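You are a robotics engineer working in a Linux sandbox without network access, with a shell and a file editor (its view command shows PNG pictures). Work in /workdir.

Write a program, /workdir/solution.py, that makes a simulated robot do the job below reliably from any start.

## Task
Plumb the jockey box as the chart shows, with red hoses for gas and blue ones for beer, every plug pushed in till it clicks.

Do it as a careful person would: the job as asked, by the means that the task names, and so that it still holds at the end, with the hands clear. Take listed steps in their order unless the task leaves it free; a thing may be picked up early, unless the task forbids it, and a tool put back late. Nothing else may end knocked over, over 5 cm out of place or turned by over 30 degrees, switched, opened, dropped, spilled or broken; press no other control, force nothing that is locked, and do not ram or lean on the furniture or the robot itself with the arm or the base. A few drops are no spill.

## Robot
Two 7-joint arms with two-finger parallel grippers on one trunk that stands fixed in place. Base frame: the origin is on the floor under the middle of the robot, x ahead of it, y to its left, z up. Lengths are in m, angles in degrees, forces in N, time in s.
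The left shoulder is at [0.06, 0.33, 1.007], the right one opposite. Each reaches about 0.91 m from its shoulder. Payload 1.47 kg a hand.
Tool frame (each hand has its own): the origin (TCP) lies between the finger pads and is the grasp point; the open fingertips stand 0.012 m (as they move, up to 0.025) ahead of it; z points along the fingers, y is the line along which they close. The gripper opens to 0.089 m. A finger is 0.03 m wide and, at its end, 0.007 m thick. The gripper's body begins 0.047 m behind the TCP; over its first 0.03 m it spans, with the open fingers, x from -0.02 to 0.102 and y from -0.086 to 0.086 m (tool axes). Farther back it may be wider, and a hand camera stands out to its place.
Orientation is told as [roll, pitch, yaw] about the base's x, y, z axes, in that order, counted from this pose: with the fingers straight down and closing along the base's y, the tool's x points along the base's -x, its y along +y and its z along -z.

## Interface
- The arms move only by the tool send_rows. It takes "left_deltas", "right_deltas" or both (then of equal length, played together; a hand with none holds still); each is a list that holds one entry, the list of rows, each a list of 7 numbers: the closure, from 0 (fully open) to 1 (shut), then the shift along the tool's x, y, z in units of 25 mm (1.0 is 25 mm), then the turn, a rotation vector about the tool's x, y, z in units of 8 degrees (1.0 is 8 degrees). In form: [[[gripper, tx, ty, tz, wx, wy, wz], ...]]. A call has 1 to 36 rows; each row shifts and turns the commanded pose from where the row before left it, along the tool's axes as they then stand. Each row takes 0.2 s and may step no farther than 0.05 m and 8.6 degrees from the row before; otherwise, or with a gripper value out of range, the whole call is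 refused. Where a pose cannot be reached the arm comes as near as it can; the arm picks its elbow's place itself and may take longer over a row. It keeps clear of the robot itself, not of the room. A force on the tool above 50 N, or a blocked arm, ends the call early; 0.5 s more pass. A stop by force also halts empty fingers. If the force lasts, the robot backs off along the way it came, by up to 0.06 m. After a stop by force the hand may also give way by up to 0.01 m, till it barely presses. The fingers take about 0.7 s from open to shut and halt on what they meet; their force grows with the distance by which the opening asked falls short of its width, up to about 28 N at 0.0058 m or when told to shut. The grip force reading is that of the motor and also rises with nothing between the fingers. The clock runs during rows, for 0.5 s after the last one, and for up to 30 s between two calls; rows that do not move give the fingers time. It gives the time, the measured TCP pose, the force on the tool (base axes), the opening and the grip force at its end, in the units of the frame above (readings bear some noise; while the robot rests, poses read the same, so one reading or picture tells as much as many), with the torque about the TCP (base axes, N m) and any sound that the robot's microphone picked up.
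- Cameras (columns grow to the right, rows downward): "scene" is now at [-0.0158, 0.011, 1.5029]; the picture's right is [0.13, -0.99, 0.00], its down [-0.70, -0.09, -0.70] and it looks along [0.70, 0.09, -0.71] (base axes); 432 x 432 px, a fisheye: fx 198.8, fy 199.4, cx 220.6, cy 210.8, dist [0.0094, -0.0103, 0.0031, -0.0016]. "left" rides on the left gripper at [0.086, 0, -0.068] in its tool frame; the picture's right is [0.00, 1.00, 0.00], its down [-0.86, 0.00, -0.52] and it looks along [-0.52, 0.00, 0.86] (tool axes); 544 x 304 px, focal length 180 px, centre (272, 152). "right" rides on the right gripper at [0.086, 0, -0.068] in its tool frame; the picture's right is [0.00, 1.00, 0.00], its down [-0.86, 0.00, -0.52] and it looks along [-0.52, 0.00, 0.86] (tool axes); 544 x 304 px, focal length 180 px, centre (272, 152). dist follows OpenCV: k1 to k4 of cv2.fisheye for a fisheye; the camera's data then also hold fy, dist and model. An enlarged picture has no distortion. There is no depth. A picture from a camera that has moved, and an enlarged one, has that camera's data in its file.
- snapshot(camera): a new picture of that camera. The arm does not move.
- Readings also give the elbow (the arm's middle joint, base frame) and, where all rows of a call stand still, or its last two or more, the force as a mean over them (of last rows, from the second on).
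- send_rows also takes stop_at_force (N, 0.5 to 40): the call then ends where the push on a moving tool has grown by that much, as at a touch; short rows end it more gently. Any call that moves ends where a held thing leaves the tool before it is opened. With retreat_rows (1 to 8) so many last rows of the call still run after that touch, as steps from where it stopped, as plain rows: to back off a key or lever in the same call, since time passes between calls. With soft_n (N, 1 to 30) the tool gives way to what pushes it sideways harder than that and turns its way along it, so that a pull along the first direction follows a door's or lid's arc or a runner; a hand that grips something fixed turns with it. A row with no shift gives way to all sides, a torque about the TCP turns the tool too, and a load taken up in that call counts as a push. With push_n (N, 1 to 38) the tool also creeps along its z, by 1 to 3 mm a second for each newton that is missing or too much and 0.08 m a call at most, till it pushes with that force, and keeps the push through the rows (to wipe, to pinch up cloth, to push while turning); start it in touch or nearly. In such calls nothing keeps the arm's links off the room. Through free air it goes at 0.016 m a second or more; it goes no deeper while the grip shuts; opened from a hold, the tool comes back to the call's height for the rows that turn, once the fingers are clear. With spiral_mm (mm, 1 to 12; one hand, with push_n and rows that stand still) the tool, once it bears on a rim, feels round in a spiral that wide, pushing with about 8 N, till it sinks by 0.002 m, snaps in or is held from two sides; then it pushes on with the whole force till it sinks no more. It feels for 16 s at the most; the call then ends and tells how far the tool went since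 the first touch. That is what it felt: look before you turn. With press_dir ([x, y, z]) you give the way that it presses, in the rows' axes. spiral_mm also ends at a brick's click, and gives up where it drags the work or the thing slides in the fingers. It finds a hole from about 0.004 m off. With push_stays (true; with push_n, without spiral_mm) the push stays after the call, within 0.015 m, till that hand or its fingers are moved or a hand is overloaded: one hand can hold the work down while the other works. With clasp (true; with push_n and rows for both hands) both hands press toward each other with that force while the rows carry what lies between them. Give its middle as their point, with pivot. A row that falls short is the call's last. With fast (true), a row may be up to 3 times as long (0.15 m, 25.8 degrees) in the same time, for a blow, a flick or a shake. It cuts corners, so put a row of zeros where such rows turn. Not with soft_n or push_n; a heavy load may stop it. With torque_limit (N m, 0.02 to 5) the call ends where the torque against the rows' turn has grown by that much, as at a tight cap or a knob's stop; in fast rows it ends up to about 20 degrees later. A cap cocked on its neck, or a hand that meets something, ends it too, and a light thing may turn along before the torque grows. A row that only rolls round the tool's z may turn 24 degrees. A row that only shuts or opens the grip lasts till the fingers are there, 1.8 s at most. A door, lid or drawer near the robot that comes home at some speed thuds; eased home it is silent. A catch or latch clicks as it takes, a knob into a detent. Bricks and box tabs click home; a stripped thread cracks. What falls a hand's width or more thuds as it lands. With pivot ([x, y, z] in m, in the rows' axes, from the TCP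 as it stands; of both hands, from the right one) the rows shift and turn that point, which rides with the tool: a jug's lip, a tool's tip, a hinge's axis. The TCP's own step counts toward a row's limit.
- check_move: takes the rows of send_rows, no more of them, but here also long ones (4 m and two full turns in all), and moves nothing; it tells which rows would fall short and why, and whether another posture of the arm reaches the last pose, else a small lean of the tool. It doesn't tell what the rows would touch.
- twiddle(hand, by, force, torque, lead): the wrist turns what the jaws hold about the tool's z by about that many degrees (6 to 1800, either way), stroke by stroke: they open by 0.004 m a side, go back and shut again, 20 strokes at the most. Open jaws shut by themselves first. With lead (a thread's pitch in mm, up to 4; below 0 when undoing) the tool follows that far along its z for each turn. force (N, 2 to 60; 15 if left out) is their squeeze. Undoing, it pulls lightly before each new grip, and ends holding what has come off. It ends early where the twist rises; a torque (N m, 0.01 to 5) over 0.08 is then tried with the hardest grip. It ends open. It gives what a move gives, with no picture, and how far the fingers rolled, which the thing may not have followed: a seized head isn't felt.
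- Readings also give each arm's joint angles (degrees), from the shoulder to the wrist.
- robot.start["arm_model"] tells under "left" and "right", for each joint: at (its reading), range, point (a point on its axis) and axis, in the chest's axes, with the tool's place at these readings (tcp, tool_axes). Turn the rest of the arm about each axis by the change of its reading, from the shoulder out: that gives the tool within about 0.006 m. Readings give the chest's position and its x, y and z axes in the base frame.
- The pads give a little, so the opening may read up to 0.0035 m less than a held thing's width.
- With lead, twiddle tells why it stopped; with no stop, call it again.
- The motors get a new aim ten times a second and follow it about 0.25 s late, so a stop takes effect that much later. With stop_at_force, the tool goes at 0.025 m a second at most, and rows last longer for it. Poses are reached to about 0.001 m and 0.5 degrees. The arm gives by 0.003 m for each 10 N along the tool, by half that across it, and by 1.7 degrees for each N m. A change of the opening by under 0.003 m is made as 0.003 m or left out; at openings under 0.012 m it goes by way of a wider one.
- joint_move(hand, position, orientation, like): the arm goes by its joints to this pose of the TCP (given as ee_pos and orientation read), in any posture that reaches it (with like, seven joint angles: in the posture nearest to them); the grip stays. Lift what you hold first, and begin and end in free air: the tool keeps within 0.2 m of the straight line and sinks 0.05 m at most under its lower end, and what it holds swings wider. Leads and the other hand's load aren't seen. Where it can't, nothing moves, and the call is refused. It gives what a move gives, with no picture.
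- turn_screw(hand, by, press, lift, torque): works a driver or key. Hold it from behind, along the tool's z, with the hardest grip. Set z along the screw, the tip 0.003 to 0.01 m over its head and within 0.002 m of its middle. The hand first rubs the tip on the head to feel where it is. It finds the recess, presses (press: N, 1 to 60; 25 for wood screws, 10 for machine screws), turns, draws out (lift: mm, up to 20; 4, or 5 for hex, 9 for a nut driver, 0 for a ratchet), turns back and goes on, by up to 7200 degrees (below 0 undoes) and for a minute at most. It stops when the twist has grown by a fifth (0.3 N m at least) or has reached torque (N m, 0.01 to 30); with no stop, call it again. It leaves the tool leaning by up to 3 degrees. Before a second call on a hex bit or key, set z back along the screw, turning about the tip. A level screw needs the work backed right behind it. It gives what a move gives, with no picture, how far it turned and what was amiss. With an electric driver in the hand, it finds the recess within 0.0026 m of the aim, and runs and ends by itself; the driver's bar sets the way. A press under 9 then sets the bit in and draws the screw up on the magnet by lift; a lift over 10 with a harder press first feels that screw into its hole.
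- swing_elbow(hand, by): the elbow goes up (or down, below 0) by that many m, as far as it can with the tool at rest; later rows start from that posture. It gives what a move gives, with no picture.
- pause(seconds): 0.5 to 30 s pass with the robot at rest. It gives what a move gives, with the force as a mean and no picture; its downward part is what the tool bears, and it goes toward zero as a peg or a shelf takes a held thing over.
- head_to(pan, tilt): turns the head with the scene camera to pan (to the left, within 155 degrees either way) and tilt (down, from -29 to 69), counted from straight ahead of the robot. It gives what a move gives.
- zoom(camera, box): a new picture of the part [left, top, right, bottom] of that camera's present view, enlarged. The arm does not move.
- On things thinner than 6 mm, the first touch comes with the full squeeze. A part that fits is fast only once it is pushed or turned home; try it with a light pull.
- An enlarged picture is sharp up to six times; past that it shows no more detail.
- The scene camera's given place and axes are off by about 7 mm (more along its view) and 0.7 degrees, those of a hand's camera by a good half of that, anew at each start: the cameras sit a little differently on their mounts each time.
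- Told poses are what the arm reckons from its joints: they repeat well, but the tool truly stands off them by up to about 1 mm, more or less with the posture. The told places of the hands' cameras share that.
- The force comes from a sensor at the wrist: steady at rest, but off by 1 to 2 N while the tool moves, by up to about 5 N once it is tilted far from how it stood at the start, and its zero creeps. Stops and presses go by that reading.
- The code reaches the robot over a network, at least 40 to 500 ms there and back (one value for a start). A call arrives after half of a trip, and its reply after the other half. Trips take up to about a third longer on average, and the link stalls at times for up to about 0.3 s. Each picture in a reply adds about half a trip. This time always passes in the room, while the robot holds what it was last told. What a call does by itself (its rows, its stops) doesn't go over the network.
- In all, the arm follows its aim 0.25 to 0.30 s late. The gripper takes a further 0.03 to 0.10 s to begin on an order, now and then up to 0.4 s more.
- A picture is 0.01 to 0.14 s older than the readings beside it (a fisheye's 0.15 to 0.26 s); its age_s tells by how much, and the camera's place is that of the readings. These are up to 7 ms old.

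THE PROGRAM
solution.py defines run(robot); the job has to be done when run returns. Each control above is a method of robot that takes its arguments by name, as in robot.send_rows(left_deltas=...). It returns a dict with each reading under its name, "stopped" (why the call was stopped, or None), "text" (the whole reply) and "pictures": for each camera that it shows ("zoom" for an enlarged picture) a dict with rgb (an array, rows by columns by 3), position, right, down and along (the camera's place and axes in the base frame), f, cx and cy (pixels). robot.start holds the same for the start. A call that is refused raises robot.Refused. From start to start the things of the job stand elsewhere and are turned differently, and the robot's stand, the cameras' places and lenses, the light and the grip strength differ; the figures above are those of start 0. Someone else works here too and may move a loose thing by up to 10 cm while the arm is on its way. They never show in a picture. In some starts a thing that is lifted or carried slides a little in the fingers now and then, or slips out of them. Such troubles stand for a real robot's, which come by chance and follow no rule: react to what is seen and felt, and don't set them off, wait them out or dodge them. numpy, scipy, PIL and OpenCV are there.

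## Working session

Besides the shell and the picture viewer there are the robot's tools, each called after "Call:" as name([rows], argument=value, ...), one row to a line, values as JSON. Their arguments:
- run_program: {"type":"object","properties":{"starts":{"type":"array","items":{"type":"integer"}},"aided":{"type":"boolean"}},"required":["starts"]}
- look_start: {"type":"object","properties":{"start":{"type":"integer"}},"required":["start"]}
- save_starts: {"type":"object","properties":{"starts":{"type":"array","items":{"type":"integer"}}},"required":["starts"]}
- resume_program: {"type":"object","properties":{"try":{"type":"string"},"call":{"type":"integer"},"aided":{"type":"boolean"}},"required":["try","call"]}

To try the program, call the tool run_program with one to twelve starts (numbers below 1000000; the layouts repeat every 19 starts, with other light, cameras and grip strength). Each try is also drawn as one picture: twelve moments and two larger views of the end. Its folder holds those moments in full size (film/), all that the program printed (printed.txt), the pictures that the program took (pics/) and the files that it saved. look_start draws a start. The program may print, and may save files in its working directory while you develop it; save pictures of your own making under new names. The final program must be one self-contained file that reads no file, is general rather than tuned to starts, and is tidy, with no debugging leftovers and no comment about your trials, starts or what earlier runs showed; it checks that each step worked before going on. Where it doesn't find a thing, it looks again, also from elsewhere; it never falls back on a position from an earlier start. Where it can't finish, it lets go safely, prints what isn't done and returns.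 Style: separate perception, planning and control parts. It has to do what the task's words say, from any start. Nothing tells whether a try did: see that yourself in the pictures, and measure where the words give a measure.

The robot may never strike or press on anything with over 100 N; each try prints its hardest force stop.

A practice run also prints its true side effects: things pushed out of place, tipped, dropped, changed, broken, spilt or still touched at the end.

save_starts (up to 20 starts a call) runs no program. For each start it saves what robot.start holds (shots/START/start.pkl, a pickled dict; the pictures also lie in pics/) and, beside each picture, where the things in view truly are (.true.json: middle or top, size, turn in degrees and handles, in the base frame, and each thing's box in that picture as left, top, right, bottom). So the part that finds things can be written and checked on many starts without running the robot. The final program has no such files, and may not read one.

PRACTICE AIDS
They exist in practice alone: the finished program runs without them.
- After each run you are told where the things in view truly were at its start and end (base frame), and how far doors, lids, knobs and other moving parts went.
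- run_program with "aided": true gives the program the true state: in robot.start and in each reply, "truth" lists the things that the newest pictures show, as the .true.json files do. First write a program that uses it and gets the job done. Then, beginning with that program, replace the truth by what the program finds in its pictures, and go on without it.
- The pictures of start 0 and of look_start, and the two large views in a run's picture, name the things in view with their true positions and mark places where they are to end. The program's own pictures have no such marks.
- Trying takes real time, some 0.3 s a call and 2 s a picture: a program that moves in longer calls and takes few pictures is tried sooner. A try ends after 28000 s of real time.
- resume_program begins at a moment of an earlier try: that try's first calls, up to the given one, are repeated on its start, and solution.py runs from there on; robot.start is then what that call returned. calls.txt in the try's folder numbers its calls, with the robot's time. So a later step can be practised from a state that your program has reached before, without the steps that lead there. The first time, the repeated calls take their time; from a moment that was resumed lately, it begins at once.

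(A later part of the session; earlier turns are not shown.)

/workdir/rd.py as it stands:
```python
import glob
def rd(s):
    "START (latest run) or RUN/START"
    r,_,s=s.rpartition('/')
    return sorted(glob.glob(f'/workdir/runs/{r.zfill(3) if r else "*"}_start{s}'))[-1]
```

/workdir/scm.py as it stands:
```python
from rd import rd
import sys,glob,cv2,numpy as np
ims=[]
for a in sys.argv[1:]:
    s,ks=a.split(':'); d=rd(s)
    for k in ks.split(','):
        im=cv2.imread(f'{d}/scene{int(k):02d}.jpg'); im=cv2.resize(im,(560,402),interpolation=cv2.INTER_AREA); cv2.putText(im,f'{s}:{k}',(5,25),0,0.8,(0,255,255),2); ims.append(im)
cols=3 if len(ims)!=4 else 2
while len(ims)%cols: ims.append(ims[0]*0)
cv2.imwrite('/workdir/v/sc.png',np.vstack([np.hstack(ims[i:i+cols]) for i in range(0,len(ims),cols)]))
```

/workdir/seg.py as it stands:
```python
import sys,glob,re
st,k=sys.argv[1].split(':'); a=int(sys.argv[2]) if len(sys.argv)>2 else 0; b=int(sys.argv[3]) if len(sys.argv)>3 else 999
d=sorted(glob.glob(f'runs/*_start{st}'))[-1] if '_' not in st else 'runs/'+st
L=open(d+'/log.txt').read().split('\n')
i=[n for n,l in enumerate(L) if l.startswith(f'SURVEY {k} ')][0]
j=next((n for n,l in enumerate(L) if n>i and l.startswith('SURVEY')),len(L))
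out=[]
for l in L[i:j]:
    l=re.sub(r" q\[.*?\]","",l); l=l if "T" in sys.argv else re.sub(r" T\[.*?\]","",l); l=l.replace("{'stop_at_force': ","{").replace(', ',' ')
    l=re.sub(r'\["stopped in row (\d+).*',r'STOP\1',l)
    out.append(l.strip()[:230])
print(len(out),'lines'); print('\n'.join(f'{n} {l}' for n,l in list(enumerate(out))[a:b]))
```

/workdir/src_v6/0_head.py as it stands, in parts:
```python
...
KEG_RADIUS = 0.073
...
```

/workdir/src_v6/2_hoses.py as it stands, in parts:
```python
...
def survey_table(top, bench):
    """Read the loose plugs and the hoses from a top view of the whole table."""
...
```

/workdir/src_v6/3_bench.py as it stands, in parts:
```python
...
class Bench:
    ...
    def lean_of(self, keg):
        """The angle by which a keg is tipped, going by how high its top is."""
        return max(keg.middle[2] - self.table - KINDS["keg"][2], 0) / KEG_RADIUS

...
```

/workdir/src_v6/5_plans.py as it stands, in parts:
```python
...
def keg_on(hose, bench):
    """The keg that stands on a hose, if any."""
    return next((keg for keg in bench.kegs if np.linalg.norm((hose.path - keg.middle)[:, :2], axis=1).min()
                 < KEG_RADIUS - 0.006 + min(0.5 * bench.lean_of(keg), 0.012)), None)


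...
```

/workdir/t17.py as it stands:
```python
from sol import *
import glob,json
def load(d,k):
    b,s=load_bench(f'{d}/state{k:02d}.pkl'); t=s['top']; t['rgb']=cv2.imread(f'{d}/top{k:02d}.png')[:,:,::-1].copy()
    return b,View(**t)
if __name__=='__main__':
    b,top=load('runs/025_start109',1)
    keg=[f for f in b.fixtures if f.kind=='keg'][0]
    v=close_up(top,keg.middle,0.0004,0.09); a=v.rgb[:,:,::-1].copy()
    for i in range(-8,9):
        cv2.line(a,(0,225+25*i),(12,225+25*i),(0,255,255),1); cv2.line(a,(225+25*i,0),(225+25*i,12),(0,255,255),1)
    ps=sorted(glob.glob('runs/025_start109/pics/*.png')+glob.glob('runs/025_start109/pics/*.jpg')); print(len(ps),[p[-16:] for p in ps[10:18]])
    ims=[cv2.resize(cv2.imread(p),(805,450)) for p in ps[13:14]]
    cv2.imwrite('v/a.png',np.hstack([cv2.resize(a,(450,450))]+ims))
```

View /workdir/v/b.png

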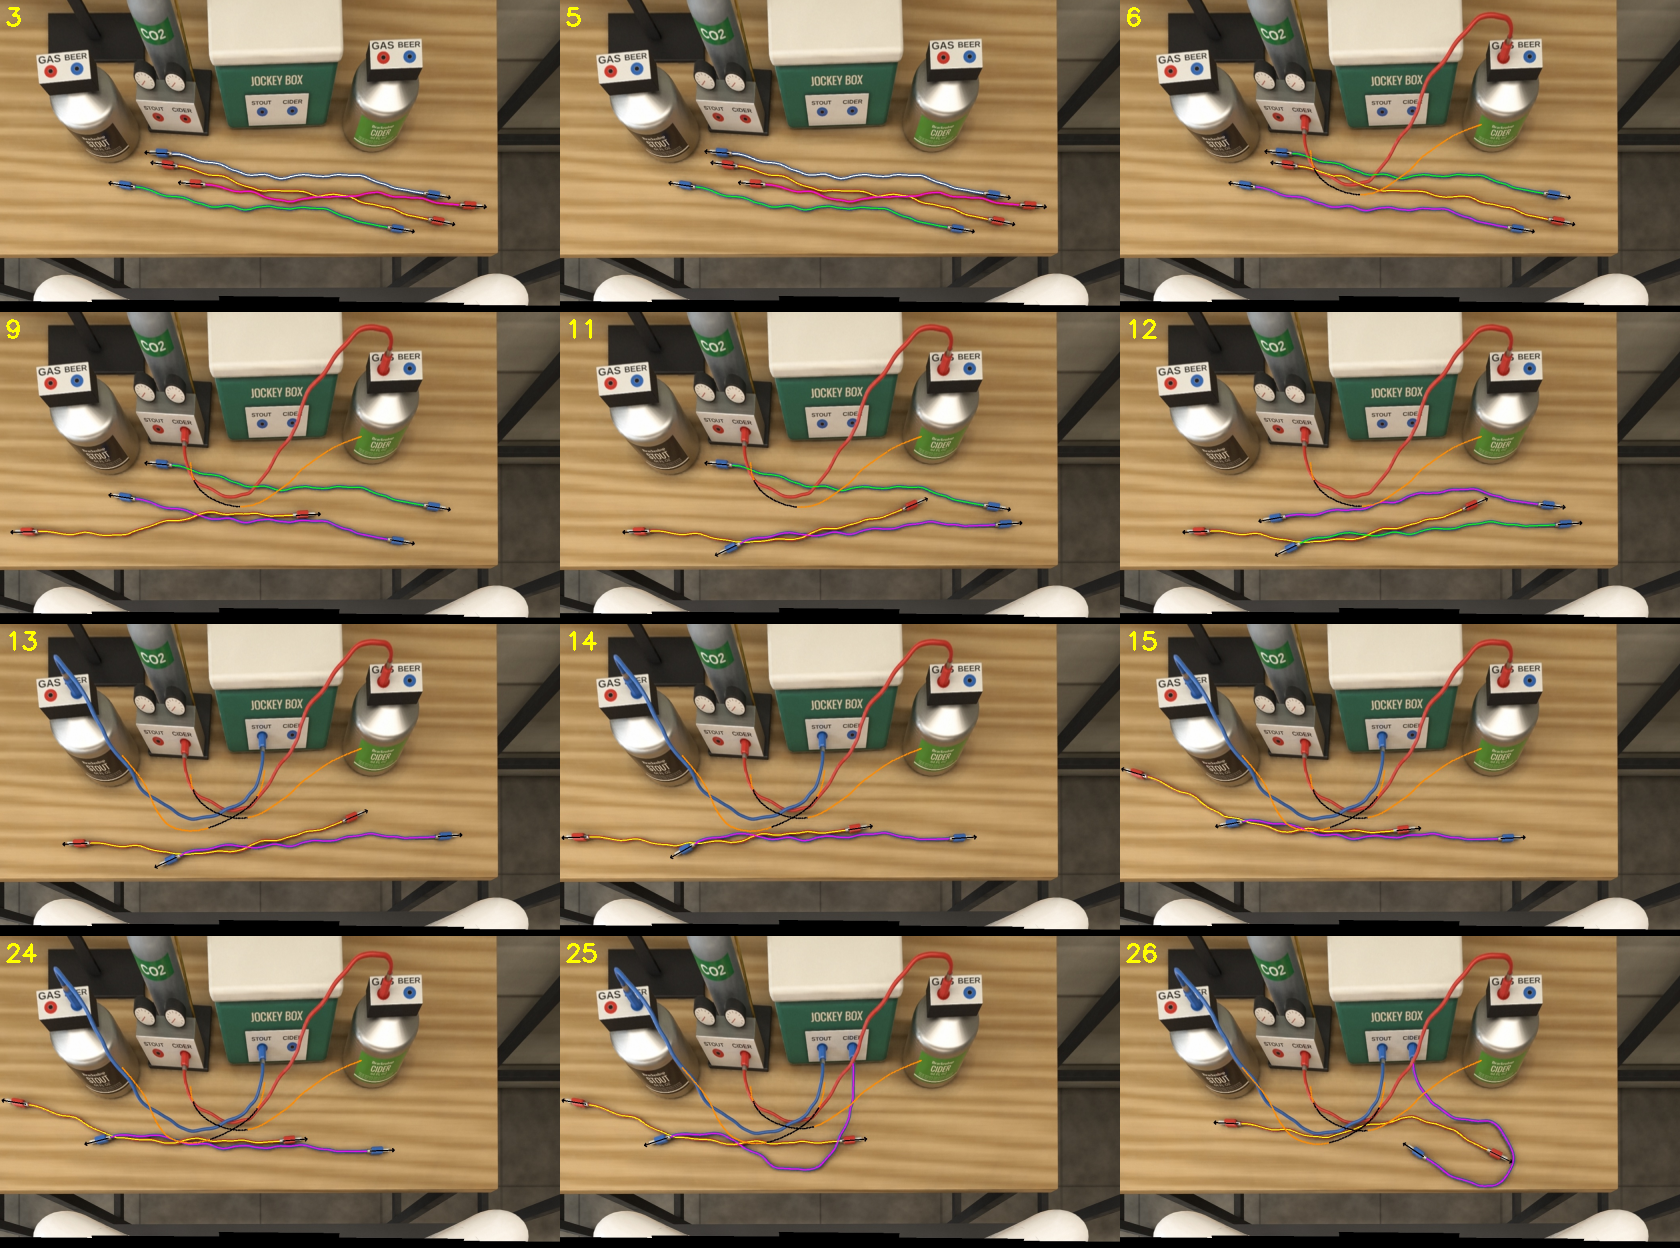

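```bash
cd /workdir && which gcc g++ cc clang tcc rustc go as ld; python -V; python -c "import numba" ; python -c "import cffi"; pip list 2>/dev/null | head -60; nproc; free -g; cat t16.py; cat src/2_hoses.py
```

```text
Python 3.13.15
2
               total        used        free      shared  buff/cache   available
Mem:               3           0           3           0           0           3
Swap:              0           0           0
from common import *
import sys,re
# play the planner through with its own hose model plus noise
SEED=int(os.environ.get('SEED',0)); RNG=np.random.default_rng(SEED)
def follow(h,e):
    g=e.grasp; end=g.plug or min(h.ends,key=lambda x:abs(arc_lengths(h.path_from(x))[np.linalg.norm(h.path_from(x)-g.pose[:3],axis=1).argmin()]+0.02+h.hidden(x)-g.behind))
    line=h.line(end); goal=e.carry[-1]; ax=heading(goal[3]+g.flip); high=len(e.carry)>2
    tip=np.r_[goal[:2],0.7485]+(0.035+g.behind)*ax+[RNG.normal(0,0.002+0.2*g.behind),0,0]
    length=arc_lengths(line)[-1]; reach=min(0.33+np.linalg.norm(tip-line[0])+high,length); root=points_along(line,reach); span=np.linalg.norm(tip-root)
    runs=np.linspace(0,0.752 if high else length,76)
    pts=np.where((runs<span)[:,None],tip+runs[:,None]*unit(root-tip),points_along(line,reach+runs-span))
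    pts[:,0]+=np.linspace(0,1,76)*RNG.normal(0,0.002+0.05*np.linalg.norm(pts[-1]-line[-1])); pts=resampled(pts,0.002)
    def plug(p,q):
        ax=unit((p-q)*[1,1,0]); return Plug(h.colour,np.r_[p[:2],0.7485]-STEM_END*ax,ax,0.99)
    return Hose(h.colour,(plug(pts[0],pts[25]),plug(pts[-1],pts[-26])),pts[28:-28]*[1,1,0]+[0,0,0.744]),high
def redo(sv,hs,strands):
    return Survey([e for h in hs for e in h.ends if e],hs,strands,np.vstack([strands]+[h.spots*[1,1,0]+[dx,0,0.744] for h in hs for dx in (-0.004,0,0.004)]))
def play(k,top,b,sv):
    out=[]; n=0; T=0; ims=[]; PL=Planner(b)
    for it in range(16):
        if not sv.hoses: break
        t0=time.time(); P=next(PL.plans(sv),None); T=max(T,time.time()-t0)
        pickle.dump((b,sv),open(f'/tmp/st{k}_{it}.pkl','wb'))
        im=top.rgb[:,:,::-1]//3+150
        for h in sv.hoses: cv2.polylines(im,[np.round(top.project(h.path)).astype(np.int32)],False,(0,0,255) if h.colour=='red' else (255,0,0),5); [cv2.circle(im,tuple(np.round(top.project(e.at(-0.015))).astype(int)),12,(0,0,0),-1) for e in h.ends if e]
        for p in sv.strands: cv2.circle(im,tuple(np.round(top.project([p[0],p[1],b.table])).astype(int)),3,(0,120,0),-1)
        ims.append(cv2.resize(im[150:900,150:1550],(336,180),interpolation=cv2.INTER_AREA))
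        if P is None: out.append('NONE'); break
        out.append(f'<{Outlook(sv,b).cost()[0]:.1f}>') if 'v' in sys.argv else 0
        g=P[0].grasp; h=min((x for x in sv.hoses if x.colour==g.colour),key=lambda x:np.linalg.norm((x.spots-g.pose[:3])[:,:2],axis=1).min())
        rest=[x for x in sv.hoses if x is not h]; over=[x for x in rest if h in x.under]
        for x in rest: x.under.discard(h)
        if len(P)==2 and not P[1].socket: out.append('RELAY '+plan_text(P)); break
        if len(P)==2:
            for e in P: e.socket.filled=True
            out.append(f"[{P[0].socket.fixture.kind[:3]}-{P[0].socket.drink[0]} x{h.path[:,0].mean():.2f}"+(f" u{len(h.under)}" if h.under else '')+"]"); n=0
            sv=redo(sv,rest,np.vstack([sv.strands,expected_course(P[0].socket,b)]))
        elif P[0].socket: out.append('ONE '+plan_text(P)); break
        else:
            out.append(re.sub(r' o\d\d|,-?\d+(?=[ ,)])','',plan_text(P)).replace('0.','.').replace(' -> ','>')); n+=1
            new,high=follow(h,P[0])
            for x in rest:
                if crossings(new.path,x.path):
                    if x in h.under and not high: new.under.add(x)
                    else: x.under.add(new)
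            sv=redo(sv,rest+[new],sv.strands)
    print(k,f'{T:.0f}s',' '.join(out),flush=True); pickle.dump(ims,open(f'/tmp/play{k}.pkl','wb'))
if not os.path.exists('/tmp/lay.pkl') or 'new' in sys.argv: pickle.dump(list(layouts()),open('/tmp/lay.pkl','wb'))
ks=[a for a in sys.argv[1:] if a.isdigit()]
LAY=[l for l in pickle.load(open('/tmp/lay.pkl','rb')) if not ks or str(l[0]) in ks]
import multiprocessing as mp
with mp.Pool(2) as p: p.starmap(play,LAY,1)

# ---- Hoses ---------------------------------------------------------------------------

@dataclass(eq=False)
class Socket:
    fixture: Fixture
    index: int
    filled: bool = False

    @property
    def point(self):
        return self.fixture.points[self.index]

    @property
    def colour(self):
        return self.fixture.colours[self.index]

    @property
    def drink(self):
        return self.fixture.drinks[self.index]

    @property
    def on_keg(self):
        return self.fixture.kind == "keg"

    def at(self, distance):
        return self.point + distance * self.fixture.inward

    def __str__(self):
        return f"the {self.colour} {self.drink} socket of the {self.fixture.kind}"


@dataclass(eq=False)
class Hose:
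    """A traced hose; an end is a Plug, a filled Socket or None where it runs out of sight.

    It lies `under` the other unfinished hoses that cross over it.
    """
    colour: str
    ends: tuple
    path: np.ndarray
    under: set = field(default_factory=set)

    @property
    def anchor(self):
        return next((end for end in self.ends if isinstance(end, Socket)), None)

    @property
    def spots(self):
        """Points all along the hose and its plugs."""
        return np.vstack([self.path] + [end.at(run) for end in self.ends if end for run in np.arange(FERRULE_END, 0.005, 0.003)])

    def other(self, end):
        return self.ends[1] if end is self.ends[0] else self.ends[0]

    def hidden(self, end):
        """How much of the hose lies out of sight at this end."""
        return 0.0 if end else max(HOSE_LENGTH - arc_lengths(self.path)[-1], 0)

    def path_from(self, end):
        return self.path if end is self.ends[0] else self.path[::-1]

    def line(self, end):
        """Points about a centimetre apart from the tip of the plug at this end to the tip of the other."""
        def tip(some):
            path = self.path_from(some)
            beyond = min(self.hidden(some), 0.06) + STEM_END - FERRULE_END
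            return some.at(STEM_END) if some else path[0] + beyond * unit(path[0] - path[:10][-1])

        points = np.vstack([tip(end), self.path_from(end)[::5], tip(self.other(end))])
        return points_along(points, np.linspace(0, arc_lengths(points)[-1], LINE_POINTS))


def centre_lines(rgb, level):
    """Points on the middle lines of the tubes in a colour map, with their directions."""
    shaded = level * rgb.max(-1) / max(np.percentile(rgb.max(-1)[level > 0.5], 70), 1)
    dx, dy, dxx, dxy, dyy = (ndimage.gaussian_filter(shaded, 2.2, order=order)
                             for order in ((0, 1), (1, 0), (0, 2), (1, 1), (2, 0)))
    rows, columns = np.nonzero(level > 0.5)
    dx, dy, dxx, dxy, dyy = (d[rows, columns] for d in (dx, dy, dxx, dxy, dyy))
    along = 0.5 * np.arctan2(2 * dxy, dxx - dyy)
    bulge = np.hypot((dxx - dyy) / 2, dxy) - (dxx + dyy) / 2
    across = np.column_stack([-np.sin(along), np.cos(along)])
    shift = (dx * across[:, 0] + dy * across[:, 1]) / np.maximum(bulge, 1e-6)
    crest = (bulge > 0.015) & (np.abs(shift) < 0.75) & (np.abs(dxx + dyy) < 1.5 * bulge)
    points = (np.column_stack([columns, rows]) + shift[:, None] * across)[crest]
    tree, free, kept = cKDTree(points), np.ones(len(points), bool), []
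    for i in np.argsort(-bulge[crest]):
        if free[i]:
            kept.append(i)
            free[tree.query_ball_point(points[i], 2.5)] = False
    return points[kept], along[crest][kept]


class Tracer:
    """Finds the smoothest ways along the hoses of one colour in a top view of 1 mm a pixel."""

    def __init__(self, top, table, colour, covered, ends):
        self.top, self.table, self.colour, self.ends = top, table, colour, ends
        level = colour_map(top.rgb, colour)
        bodies = np.zeros(level.shape, np.uint8)
        for end in ends:
            line = np.round(top.project([end.at(-0.004), end.at(BODY_END + 0.004)])).astype(int)
            cv2.line(bodies, tuple(line[0]), tuple(line[1]), 1, 19)
        points, angles = centre_lines(top.rgb, level * (1 - bodies))
        self.count = len(points)
        roots = np.array([top.project(end.at(FERRULE_END)) for end in ends])
        outward = np.array([bearing(top.project(end.at(FERRULE_END - 0.01)) - root) for end, root in zip(ends, roots)])
        self.points = np.vstack([points, points, roots, roots])
        angles = np.r_[angles, angles + np.pi, outward, outward + np.pi]
        passable = np.maximum(level, 0.9 * np.maximum(covered, bodies))
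        self.links, self.costs = self.link(angles, cv2.dilate(passable, np.ones((2, 2))))
        self.unexplained = np.full(len(self.points), np.inf)

    def link(self, angles, passable):
        """Join points that a hose could run through one after the other; bends and gaps cost."""
        pairs = cKDTree(self.points).query_pairs(190, output_type="ndarray")
        start, stop = np.vstack([pairs, pairs[:, ::-1]]).T
        chord = self.points[stop] - self.points[start]
        length, direction = np.linalg.norm(chord, axis=1), np.arctan2(chord[:, 1], chord[:, 0])
        first, last = wrap(angles[start] - direction), wrap(angles[stop] - direction)
        good = (length > 5) & (np.abs(first) < 0.7) & (np.abs(last) < 0.7)
        start, stop, chord, length, first, last = (a[good] for a in (start, stop, chord, length, first, last))
        steps = np.linspace(0.03, 0.97, 20)[:, None]
        gap = 1 - sample(passable, self.points[start][:, None] + steps * chord[:, None]).mean(1)
        costs = (40 * (first ** 2 + first * last + last ** 2) / length + 0.3 * gap * length
                 + 0.002 * length + 0.03 * np.maximum(length - 16, 0))
        good = gap * length < 40
        return np.array([start[good], stop[good]]), costs[good]

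    def search(self, first, taken):
        """The cost of the best way from an end to each point, and the point before it on that way."""
        size = len(self.points)
        span = np.linalg.norm(np.subtract(*self.points[self.links]), axis=1)
        graph = sparse.csr_matrix((self.costs + 0.05 * span * taken[self.links[1]], self.links), (size, size))
        return csgraph.dijkstra(graph, indices=2 * self.count + first, return_predecessors=True)

    def way(self, node, before):
        nodes = [node]
        while before[nodes[-1]] >= 0:
            nodes.append(before[nodes[-1]])
        return resampled(self.points[nodes[::-1]], 2)

    def trace(self, first, second, taken):
        """The way from one end to another (or as far as it goes), avoiding points already taken."""
        costs, before = self.search(first, taken)
        if second is None:
            run = np.zeros(len(costs))
            for node in np.argsort(costs)[1:np.isfinite(costs).sum()]:
                run[node] = run[before[node]] + np.linalg.norm(self.points[node] - self.points[before[node]])
            node = int(np.argmax(np.where(run < 1000 * HOSE_LENGTH, 0.05 * run - costs, -np.inf)))
        else:
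            node = 2 * self.count + len(self.ends) + second
        return costs[node], self.way(node, before)

    def finished(self, panel, keg):
        """The course of a finished hose; later ways keep off it."""
        costs, before = self.search(self.ends.index(panel), self.unexplained < 3)
        away = np.linalg.norm(self.points - self.top.project(keg.at(-0.07)), axis=1)
        pixels = self.way(int(np.argmin(costs + 0.12 * away)), before)
        self.unexplained = np.minimum(self.unexplained, cKDTree(pixels).query(self.points)[0])
        return hanging_course(self.top, pixels, panel, keg, self.table)

    def hose(self, first, second, pixels):
        """Lift a way into space: a hose comes down to the table some way from a socket."""
        ends = (self.ends[first], None if second is None else self.ends[second])
        run, heights = arc_lengths(pixels) / 1000, np.full(len(pixels), self.table + HOSE_RADIUS)
        for end, distance in zip(ends, (run, run[-1] - run)):
            if isinstance(end, Socket):
                heights += (end.point[2] - self.table) * (1 + np.cos(np.pi * ramp(distance, 0, 0.16))) / 2
        rays = self.top.ray(pixels)
        return Hose(self.colour, ends, self.top.position + rays * ((heights - self.top.position[2]) / rays[:, 2])[:, None])

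    def explain(self, pairs, whole):
        """Trace these pairs of ends; the cost says how badly they explain the picture."""
        distance, total, hoses = self.unexplained, 0.0, []
        for first, second in pairs:
            cost, pixels = self.trace(first, second, distance < 3)
            hose = self.hose(first, second, pixels)
            excess = arc_lengths(hose.path)[-1] - HOSE_LENGTH
            if second is None:
                total += 6 - 20 * min(excess, 0)
            else:
                spread = 0.008 + 0.008 * sum(isinstance(end, Socket) for end in hose.ends)
                total += 3 * np.log1p((excess / spread) ** 2 / 2) + 30 * abs(excess)
            total += min(cost, 60)
            distance = np.minimum(distance, cKDTree(pixels).query(self.points)[0])
            hoses.append(hose)
        return total + whole * 0.15 * np.sum(distance[:self.count] > 6), hoses

    def unfinished(self, ends, count):
        """The `count` hoses that best join up these ends."""
        results = [self.explain(order, count == 2)
                   for pairs in pairings([self.ends.index(end) for end in ends], count)
                   if not any(second is not None and isinstance(self.ends[first], Socket) and isinstance(self.ends[second], Socket)
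                              for first, second in pairs)
                   for order in itertools.permutations(pairs)]
        return min(results, key=lambda result: result[0])[1] if results else []


def hanging_course(top, pixels, panel, keg, table):
    """The course of a hose that hangs by its weight between two sockets and shows along these pixels."""
    link, floor = 0.025, table + HOSE_RADIUS
    first, last = ([socket.at(FERRULE_END + run) for run in (link, 0)] for socket in (panel, keg))
    seen = resampled(pixels, 20)
    outermost = top.at_height(pixels[min(90, len(pixels) - 1)], floor + 0.08)
    guess = np.array([first[1], outermost, (outermost + keg.at(-0.17)) / 2, keg.at(-0.09), last[1]])
    guess = resampled(guess, arc_lengths(guess)[-1] / (HOSE_LENGTH / link - 0.5))

    def errors(inner):
        nodes = np.vstack([first, inner.reshape(-1, 3), last[::-1]])
        line, heights = top.project(nodes[1:-1]), nodes[:, 2] - floor
        steps, offsets = np.diff(line, axis=0), seen[:, None] - line[:-1]
        share = np.clip(np.sum(offsets * steps, -1) / (np.sum(steps ** 2, -1) + 1e-9), 0, 1)
        misses = np.linalg.norm(offsets - share[..., None] * steps, axis=-1).min(1)
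        return np.concatenate([50 * (np.linalg.norm(np.diff(nodes, axis=0), axis=1) - link), 9 * np.diff(nodes, 2, axis=0).ravel(),
                               np.sqrt(link * (np.abs(heights) + 0.01)), 10 * np.minimum(heights, 0), 0.005 * misses])

    inner = optimize.least_squares(errors, guess[1:-1].ravel(), max_nfev=120).x
    return resampled(np.vstack([first[1], inner.reshape(-1, 3), last[1]]), 0.004)


def pairings(ends, hoses):
    """All ways to share these ends out among at most so many hoses."""
    if not ends:
        yield []
    elif hoses:
        for mate in ends[1:] + [None]:
            for rest in pairings([end for end in ends[1:] if end != mate], hoses - 1):
                yield [(ends[0], mate)] + rest


def crossings(first, second):
    """Where two paths cross, as pairs of indices."""
    distances, nearest = cKDTree(second[:, :2]).query(first[:, :2])
    sides = np.sign(np.cross(np.gradient(second, axis=0)[nearest], first - second[nearest])[:, 2])
    return [(i, nearest[i]) for i in np.flatnonzero((sides[:-1] != sides[1:]) & (distances[:-1] < 0.004))]


def interruption(top, hose, index):
    """How much a hose's looks change about this point of its path; the upper of two runs on evenly."""
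    pixels = top.project(hose.path[max(index - 7, 0):index + 8])
    corner = np.maximum(pixels.min(0).astype(int) - 12, 0)
    patch, pixels = top.rgb[corner[1]:corner[1] + 60, corner[0]:corner[0] + 60], pixels - corner
    layers = list(np.log(channels(patch))) + [colour_map(patch, hose.colour)]
    run = np.linspace(-1, 1, len(pixels))[:, None, None]
    across = unit(pixels[-1] - pixels[0])[::-1] * [-1, 1]
    scores = []
    for tilt, bow in itertools.product(np.linspace(-2, 2, 5), repeat=2):
        points = pixels[:, None] + across * (tilt * run + bow * (0.5 - run ** 2) + np.arange(-2.5, 3)[:, None])
        values = np.array([sample(layer, points) for layer in layers])
        scores.append(values[:3].std(1).mean() + 0.2 * (1 - values[3].mean()))
    return min(scores)


def sort_out_crossings(top, hoses):
    for pair in itertools.combinations(hoses, 2):
        for indices in crossings(pair[0].path, pair[1].path):
            (upper, _), (lower, _) = sorted(zip(pair, indices), key=lambda part: interruption(top, *part))
            lower.under.add(upper)


@dataclass
class Survey:
    """Loose plugs, unfinished hoses, points on the finished ones and every spot that a hose covers."""
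    plugs: list
    hoses: list
    strands: np.ndarray
    clutter: np.ndarray

    def hose_of(self, end):
        return next((hose for hose in self.hoses if any(end is other for other in hose.ends)), None)


def blank_out(top, points, radius):
    """A mask of the top view that covers what stands at these points."""
    mask = np.zeros(top.rgb.shape[:2], np.uint8)
    for point in points:
        scale = top.f / (top.position[2] - point[2])
        cv2.circle(mask, tuple(np.round(top.project(point)).astype(int)), int(radius * scale), 1, -1)
    return mask


def survey_table(top, bench):
    """Read the loose plugs and the hoses from a top view of the whole table."""
    table, rgb = bench.table, top.rgb.copy()
    rgb[blank_out(top, [socket.point for socket in bench.sockets], RING_RADIUS + 0.003) > 0] = 0
    rgb[blank_out(top, [socket.at(-0.02) for socket in bench.sockets if socket.filled], 0.012) > 0] = 0
    top = View(rgb, top.position, top.axes, top.f, top.centre)
    masks = {}
    for colour in COLOURS:
        mask = (colour_map(rgb, colour) > 0.5).astype(np.uint8)
        masks[colour] = mask & ~cv2.dilate(cv2.morphologyEx(mask, cv2.MORPH_OPEN, np.ones((40, 40))), np.ones((31, 31)))
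        rgb[mask > masks[colour]] = 0
    hidden = blank_out(top, [np.r_[keg.middle[:2], table + rise] for keg in bench.kegs for rise in (0, 0.05, 0.1)], KEG_RADIUS)
    plugs, hoses, strands = [], [], NOTHING
    for colour, other in zip(COLOURS, COLOURS[::-1]):
        panels = [socket for socket in bench.sockets if socket.filled and socket.colour == colour and not socket.on_keg]
        done = [panel for panel in panels if bench.keg_socket(panel).filled]
        loose = [plug for plug in find_plugs(top, table, colour, bench.colour)
                 if plug.score > 0.76 and all(np.linalg.norm(plug.at(BODY_END / 2) - top.at_height(top.project(socket.at(-0.02)), table)) > 0.025
                                              for socket in bench.sockets if socket.filled)][:4 - len(panels) - len(done)]
        if not panels + loose:
            continue
        tracer = Tracer(top, table, colour, np.maximum(hidden, cv2.dilate(masks[other], np.ones((5, 5)))), panels + loose)
        strands = np.vstack([strands] + [tracer.finished(panel, bench.keg_socket(panel)) for panel in done])
        hoses += tracer.unfinished([end for end in tracer.ends if end not in done], 2 - len(done))
        plugs += loose
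    sort_out_crossings(top, hoses)
    spots = np.argwhere((masks["red"] | masks["blue"])[::2, ::2])[:, ::-1] * 2
    spots = spots[cKDTree(top.project(strands)).query(spots)[0] > 11]
    return Survey(plugs, hoses, strands, np.vstack([top.at_height(spots, table + HOSE_RADIUS), strands]))which: no gcc in (/usr/local/sbin:/usr/local/bin:/usr/sbin:/usr/bin:/sbin:/bin)
which: no g++ in (/usr/local/sbin:/usr/local/bin:/usr/sbin:/usr/bin:/sbin:/bin)
which: no cc in (/usr/local/sbin:/usr/local/bin:/usr/sbin:/usr/bin:/sbin:/bin)
which: no clang in (/usr/local/sbin:/usr/local/bin:/usr/sbin:/usr/bin:/sbin:/bin)
which: no tcc in (/usr/local/sbin:/usr/local/bin:/usr/sbin:/usr/bin:/sbin:/bin)
which: no rustc in (/usr/local/sbin:/usr/local/bin:/usr/sbin:/usr/bin:/sbin:/bin)
which: no go in (/usr/local/sbin:/usr/local/bin:/usr/sbin:/usr/bin:/sbin:/bin)
which: no as in (/usr/local/sbin:/usr/local/bin:/usr/sbin:/usr/bin:/sbin:/bin)
which: no ld in (/usr/local/sbin:/usr/local/bin:/usr/sbin:/usr/bin:/sbin:/bin)
Traceback (most recent call last):
  File "<string>", line 1, in <module>
    import numba
ModuleNotFoundError: No module named 'numba'
Traceback (most recent call last):
  File "<string>", line 1, in <module>
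    import cffi
ModuleNotFoundError: No module named 'cffi'
```

```bash
cd /workdir && python seg.py 158:1 | cut -c1-200; python seg.py 158:3 | cut -c1-200 | sed -n 12,22p;  python seg.py 153:3 | cut -c1-200; grep -n follow runs/035_start158/log.txt | head; head -8 runs/035_start158/log.txt | cut -c1-200; cat src/0_head.py
```

```text
35 lines
0 SURVEY 1 call 67 {} ['r P(0.45,-0.32,-96,1.00)-P(0.40,0.39,97,1.00) 0.647 u0' 'r P(0.47,0.40,98,1.00)-P(0.56,-0.30,-83,0.99) 0.647 u1' 'b P(0.51,0.24,89,0.98)-P(0.47,-0.47,-93,0.98) 0.648 u0' 'b P(0
1 stock 2.73 0
2 PLAN L b(0.56,0.19,92,r-24 HI) o27 -> (0.45,0.19,101)
3 t147.6 l [0.2 0.5499 1.1298] [0.1 -0.1 45.2] F[0.3 -0.3 -0.1] w0.0268
4 t151.6 l [0.5574 0.1909 1.0617] [0.0 -8.5 92.1] F[0.5 -0.4 0.6] w0.0268
5 t163.4 l [0.5363 0.1918 0.7993] [-23.9 -0.2 92.7] F[0.1 0.0 0.5] w0.0268 {8}
6 sight01 [ 0.9 -2.3  0. ] -0.2
7 t166.2 l [0.5478 0.1894 0.7757] [-24.1 0.1 92.3] F[-0.1 -0.2 0.0] w0.0268 {8}
8 t168.9 l [0.5571 0.1894 0.7558] [-24.2 0.1 92.4] F[-0.1 -0.2 -0.2] w0.0268 {4}
9 t170.1 l [0.558 0.1894 0.7544] [-24.1 0.1 92.4] F[-0.1 -0.1 0.2] w0.0268
10 t171.3 l [0.558 0.1903 0.7535] [-24.1 0.1 92.4] F[-0.1 -0.2 0.1] w0.0268
11 t172.5 l [0.559 0.1902 0.7524] [-24.1 0.1 92.4] F[-0.2 -0.2 0.1] w0.0268
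12 t173.7 l [0.5578 0.1903 0.7514] [-24.1 0.1 92.4] F[-0.1 -0.1 0.0] w0.0268
13 t175.0 l [0.5589 0.1897 0.7512] [-24.1 0.1 92.4] F[-0.7 0.7 1.7] w0.0268
14 touch -0.9 [ 0.4 -0.4]
15 t176.2 l [0.5588 0.1896 0.7512] [-24.1 0.1 92.3] F[0.1 -0.1 0.5] w0.0268
16 t177.6 l [0.5588 0.1896 0.7512] [-24.1 0.1 92.3] F[-0.1 0.0 0.0] w0.0196
17 t178.8 l [0.559 0.1906 0.7503] [-24.2 0.1 92.4] F[0.1 -0.5 0.6] w0.0196
18 t180.0 l [0.5594 0.1901 0.75] [-24.2 0.1 92.3] F[0.3 -0.1 1.0] w0.0196
19 t181.2 l [0.5593 0.1901 0.7499] [-24.2 0.1 92.3] F[0.1 -0.1 2.5] w0.02
20 touch -0.7 [ 0.1 -0. ]
21 t182.5 l [0.5592 0.1901 0.75] [-24.2 0.1 92.3] F[0.2 -0.4 1.1] w0.02
22 t183.8 l [0.5595 0.1903 0.7506] [-24.2 0.1 92.3] F[0.5 0.1 1.7] w0.0176
23 t186.8 l [0.5231 0.1853 0.7881] [0.0 0.3 92.3] F[0.3 -0.5 -0.4] w0.0176 {6}
24 scene01 call 88
25 t207.8 l [0.4474 0.178 0.8027] [-0.1 0.2 100.7] F[1.7 -5.9 -0.9] w0.0172 {6} STOP15
26 t228.8 l [0.5232 0.1898 0.7895] [0.1 -0.5 92.8] F[0.6 -0.7 -0.1] w0.0172 {10}
27 TROUBLE the left hand was stopped on its way
28 scene02 call 91
29 t232.1 l [0.5526 0.1922 0.764] [-24.0 0.3 92.3] F[-0.1 -0.3 -0.1] w0.0172 {10}
30 t234.2 l [0.5519 0.192 0.7509] [-24.0 -0.2 92.3] F[-0.1 -0.1 0.3] w0.0172 {4} STOP4
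31 t235.7 l [0.5522 0.192 0.7513] [-24.1 -0.2 92.4] F[0.5 -0.2 0.9] w0.0272
32 t239.9 l [0.5188 0.1899 0.8243] [-24.0 -0.2 92.3] F[-0.2 -0.2 0.2] w0.0272 {8}
33 t270.4 l [0.1989 0.5495 1.1285] [0.2 -0.1 45.3] F[0.3 -0.6 0.0] w0.0272 {8}
34 follow keg [[-1.2 1.5] [-2.3 1.7]]
10 t424.6 r [0.5848 -0.48 0.7487] [0.1 -9.5 -87.8] F[-0.2 0.1 0.1] w0.0316
11 t425.9 r [0.5849 -0.4799 0.7476] [0.1 -9.5 -87.8] F[-0.4 0.0 0.1] w0.0316
12 t427.2 r [0.5848 -0.4798 0.7466] [0.1 -9.5 -87.8] F[-0.3 0.2 -0.2] w0.0316
13 t428.4 r [0.5848 -0.4799 0.7455] [0.1 -9.5 -87.8] F[-0.2 0.2 0.0] w0.0316
14 t429.7 r [0.585 -0.4799 0.7453] [0.1 -9.5 -87.8] F[-0.2 0.0 1.5] w0.0316
15 touch -0.9 [ 0. -0.]
16 t430.9 r [0.5847 -0.4799 0.7453] [0.0 -9.5 -87.8] F[0.2 0.0 0.9] w0.0316
17 t432.6 r [0.5845 -0.4799 0.7457] [0.0 -9.5 -87.8] F[-0.9 -0.2 1.2] w0.0168
18 t435.3 r [0.5826 -0.4725 0.7885] [-0.4 -9.4 -88.1] F[0.0 3.4 -1.8] w0.0168 {6}
19 scene05 call 164
20 t439.5 r [0.5787 -0.4519 0.8332] [-0.2 -9.8 -88.1] F[0.2 2.1 -3.0] w0.0164 {6} STOP2
15 lines
0 SURVEY 3 call 151 {} ['r P(0.47,0.29,82,0.99)-P(0.32,-0.41,-101,0.99) 0.650 u1' 'r P(0.42,0.22,86,0.99)-P(0.37,-0.49,-94,0.99) 0.648 u0' 'b P(0.31,-0.31,-99,0.99)-P(0.42,0.40,81,0.98) 0.650 u0' 'b P
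1 stock 1.68 0
2 PLAN L r(0.47,0.27,82) o27 -> (0.32,0.65,90)
3 t340.6 l [0.1996 0.55 1.1297] [-0.2 0.0 44.8] F[-0.1 -0.6 0.9] w0.0274
4 t343.8 l [0.468 0.2734 1.0594] [0.0 -8.5 82.5] F[0.3 -0.6 1.1] w0.0274
5 t354.9 l [0.4666 0.2752 0.7985] [0.2 -9.7 82.5] F[0.1 -0.9 1.3] w0.0274 {8}
6 sight03 [2.  1.3 0. ] -0.2
7 t357.1 l [0.4696 0.2762 0.7694] [-0.2 -9.8 82.1] F[0.4 -0.8 1.2] w0.0274 {8}
8 t359.3 l [0.4697 0.275 0.7537] [-0.2 -9.8 82.6] F[-0.1 -0.9 1.4] w0.0274 {4} STOP7
9 TROUBLE the left hand was stopped on its way
10 scene06 call 159
11 t360.4 l [0.4698 0.2751 0.7537] [-0.2 -9.8 82.6] F[0.1 -0.9 1.2] w0.0274
12 t364.3 l [0.4678 0.2621 0.8329] [-0.2 -9.8 82.6] F[0.1 -1.0 1.3] w0.0274 {8}
13 t390.4 l [0.2009 0.5502 1.1308] [0.0 0.3 44.8] F[-0.2 -0.6 1.0] w0.0274 {8}
14 follow keg [[-2.6 2.7] [-3.0 2.7]]
55:   follow keg [[-1.2, 1.5], [-2.3, 1.7]]
87:   follow keg [[-1.2, 1.4], [-2.3, 1.5]]
117:   follow keg [[-2.8, -3.4], [-0.4, -3.1]]
147:   follow keg [[-2.9, -3.8], [-0.1, -3.5]]
177:   follow keg [[-4.2, -8.6], [2.2, -8.1]]
   t20.9 l [0.6295, 0.3241, 1.0509] [0.2, 13.1, -170.1] F[-0.1, -0.2, -0.2] T[0.03, -0.02, 0.0] w0.0888 q[22, 7, -21, 96, 0, 65, 10]  
   t25.8 l [0.6284, 0.3251, 1.0496] [-0.1, 18.1, 100.0] F[-0.9, 0.1, -0.6] T[-0.03, -0.11, 0.05] w0.0888 q[5, 17, -16, 81, 23, 83, -93]  
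   t29.7 l [0.6296, 0.3234, 1.0507] [-0.3, 74.7, 94.8] F[-3.9, 1.1, -1.8] T[-0.29, -0.12, 0.57] w0.0888 q[-18, 31, -11, 84, 71, 105, -122]  
   t33.2 l [0.6282, 0.3246, 1.049] [1.4, 75.0, 136.3] F[-3.2, 1.6, -1.7] T[-0.21, -0.24, 0.19] w0.0888 q[-9, -1, -11, 127, 92, 61, -123]  
   t39.7 l [0.4544, 0.0073, 0.9358] [0.2, -11.5, 46.7] F[0.2, -0.5, 0.6] T[0.05, 0.05, 0.01] w0.0888 q[25, 9, 21, 109, -16, 64, -81]  
   t43.3 l [0.3906, 0.1471, 0.8757] [0.1, -11.8, 1.4] F[-0.1, -0.2, 0.3] T[0.05, 0.01, -0.01] w0.0888 q[23, -20, 9, 152, -6, 38, -142]  
   t70.8 l [0.1997, 0.5507, 1.13] [0.1, -0.1, 45.3] F[-0.1, -0.7, 0.0] T[0.11, -0.02, 0.0] w0.0888 q[4, -51, -30, 118, -24, 108, -158] {'stop_at_force': 8} 
   t79.0 r [0.6372, -0.3301, 1.0505] [0.3, 13.1, 170.3] F[0.0, 0.1, 0.0] T[0.0, 0.0, 0.03] w0.0888 q[22, 8, -23, 94, 1, 65, 9]  
"""Plumb the jockey box: regulator -red- keg GAS and keg BEER -blue- jockey box, for stout and cider.

The file has four parts: perception (pictures to sockets, plugs and hoses), planning (what to
take, with which hand, along which way), control (moves and force work) and the job itself.
All lengths are in metres and all places in the robot's base frame.
"""
import functools
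import itertools
from contextlib import contextmanager, suppress
from dataclasses import dataclass, field, replace

import cv2
import numpy as np
from scipy import ndimage, optimize, sparse
from scipy.sparse import csgraph
from scipy.spatial import cKDTree
from scipy.spatial.transform import Rotation

HANDS = ("left", "right")
SIDE = {"left": 1.0, "right": -1.0}
COLOURS = ("red", "blue")
DRINKS = ("stout", "cider")
UP = np.array([0.0, 0.0, 1.0])
NOTHING = np.zeros((0, 3))

# A plug along its axis, counted from the front face of its body.
STEM_END, BODY_END, FERRULE_END = 0.016, -0.030, -0.039
BODY_RADIUS, FERRULE_RADIUS = 0.0085, 0.0055
HOLD_DISTANCE = -0.019
HOSE_RADIUS, HOSE_LENGTH = 0.004, 0.650
LINE_POINTS = 76

# For each kind of fixture: the colours of its two sockets, their spacing and their height.
KINDS = {
    "regulator": (("red", "red"), 0.064, 0.052),
    "box": (("blue", "blue"), 0.070, 0.060),
    "keg": (("red", "blue"), 0.052, 0.166),
}
# Their shapes as blocks: front and rear (counted from the sockets), width and height.
BLOCKS = {"regulator": [(0.0, 0.16, 0.15, 0.135), (0.018, 0.16, 0.15, 0.27)], "box": [(0.0, 0.35, 0.26, 0.27)]}
RING_RADIUS = 0.013
KEG_RADIUS = 0.073
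# The block on a keg's top: how deep it is, and how far its middle lies behind the sockets.
KEG_BLOCK_DEPTH, KEG_BLOCK_OFFSET = 0.057, 0.0065


class Trouble(Exception):
    """A step did not work out; the robot is free to try again."""


def unit(v):
    v = np.asarray(v, float)
    return v / (np.linalg.norm(v, axis=-1, keepdims=True) + 1e-12)


def heading(angle):
    """The level unit vector at this angle from straight ahead, or one for each of many."""
    return np.stack([np.cos(angle), np.sin(angle), np.zeros_like(angle)], -1)


def bearing(v):
    return float(np.arctan2(v[1], v[0]))


def wrap(angle):
    return (angle + np.pi) % (2 * np.pi) - np.pi


def turn(rotvec):
    return Rotation.from_rotvec(rotvec).as_matrix()


def rotvec_of(matrix):
    return Rotation.from_matrix(matrix).as_rotvec()


def arc_lengths(points):
    return np.r_[0.0, np.cumsum(np.linalg.norm(np.diff(points, axis=0), axis=1))]


def points_along(line, runs):
    """The points that lie so far along a line."""
    return np.stack([np.interp(runs, arc_lengths(line), column) for column in np.transpose(line)], -1)


def resampled(line, step):
    """Points along a line, evenly spaced by at most `step`."""
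    length = arc_lengths(line)[-1]
    return points_along(line, np.linspace(0, length, int(length / step) + 2))


def ramp(x, low, high):
    return np.clip((x - low) / (high - low), 0.0, 1.0)
```

```bash
cd /workdir && cat > t34.py <<'E'
from t17 import *
import sys
for d in sorted(glob.glob('runs/0[23]*_start*')):
    try: b,top=load(d,1)
    except Exception as e: continue
    sv=survey_table(top,b); out=[]
    for h in sv.hoses:
        for k in b.kegs:
            r=np.linalg.norm((h.path-k.middle)[:,:2],axis=1).min()
            if r<KEG_RADIUS+0.012: out.append(f"{h.colour} {(r-KEG_RADIUS)*1000:.1f} lean {np.degrees(b.lean_of(k)):.1f} on={keg_on(h,b) is not None}")
    print(d,int(d.split('start')[1])%19,out,flush=True)
E
python t34.py 2>&1 | grep -v "\[\]" | sort -k2n; python scm.py 158:2,6,8 153:6,11,12
```

```text
runs/024_start96 1 ['red -4.5 lean 1.8 on=True']
runs/025_start96 1 ['red -4.4 lean 1.9 on=True']
runs/028_start115 1 ['red -5.2 lean 2.1 on=True']
runs/030_start134 1 ['red -5.0 lean 1.9 on=True']
runs/035_start153 1 ['red -4.9 lean 2.0 on=True']
runs/022_start60 3 ['red 5.3 lean 0.2 on=False']
runs/028_start117 3 ['red 4.4 lean 2.0 on=True']
runs/030_start136 3 ['red 5.9 lean 0.0 on=False']
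runs/035_start155 3 ['red 5.2 lean 0.4 on=False']
runs/035_start158 6 ['blue 2.4 lean 0.5 on=False']
runs/022_start50 12 ['red -22.7 lean 3.3 on=True']
runs/024_start107 12 ['red -21.5 lean 2.9 on=True']
runs/025_start107 12 ['red -21.1 lean 2.3 on=True']
runs/028_start126 12 ['red -20.0 lean 1.9 on=True']
runs/035_start164 12 ['red -18.1 lean 1.6 on=True']
runs/024_start109 14 ['blue -45.9 lean 3.9 on=True']
runs/025_start109 14 ['blue -45.4 lean 3.6 on=True']
runs/028_start128 14 ['blue -45.8 lean 4.2 on=True']
runs/030_start147 14 ['blue -43.6 lean 3.8 on=True']
```

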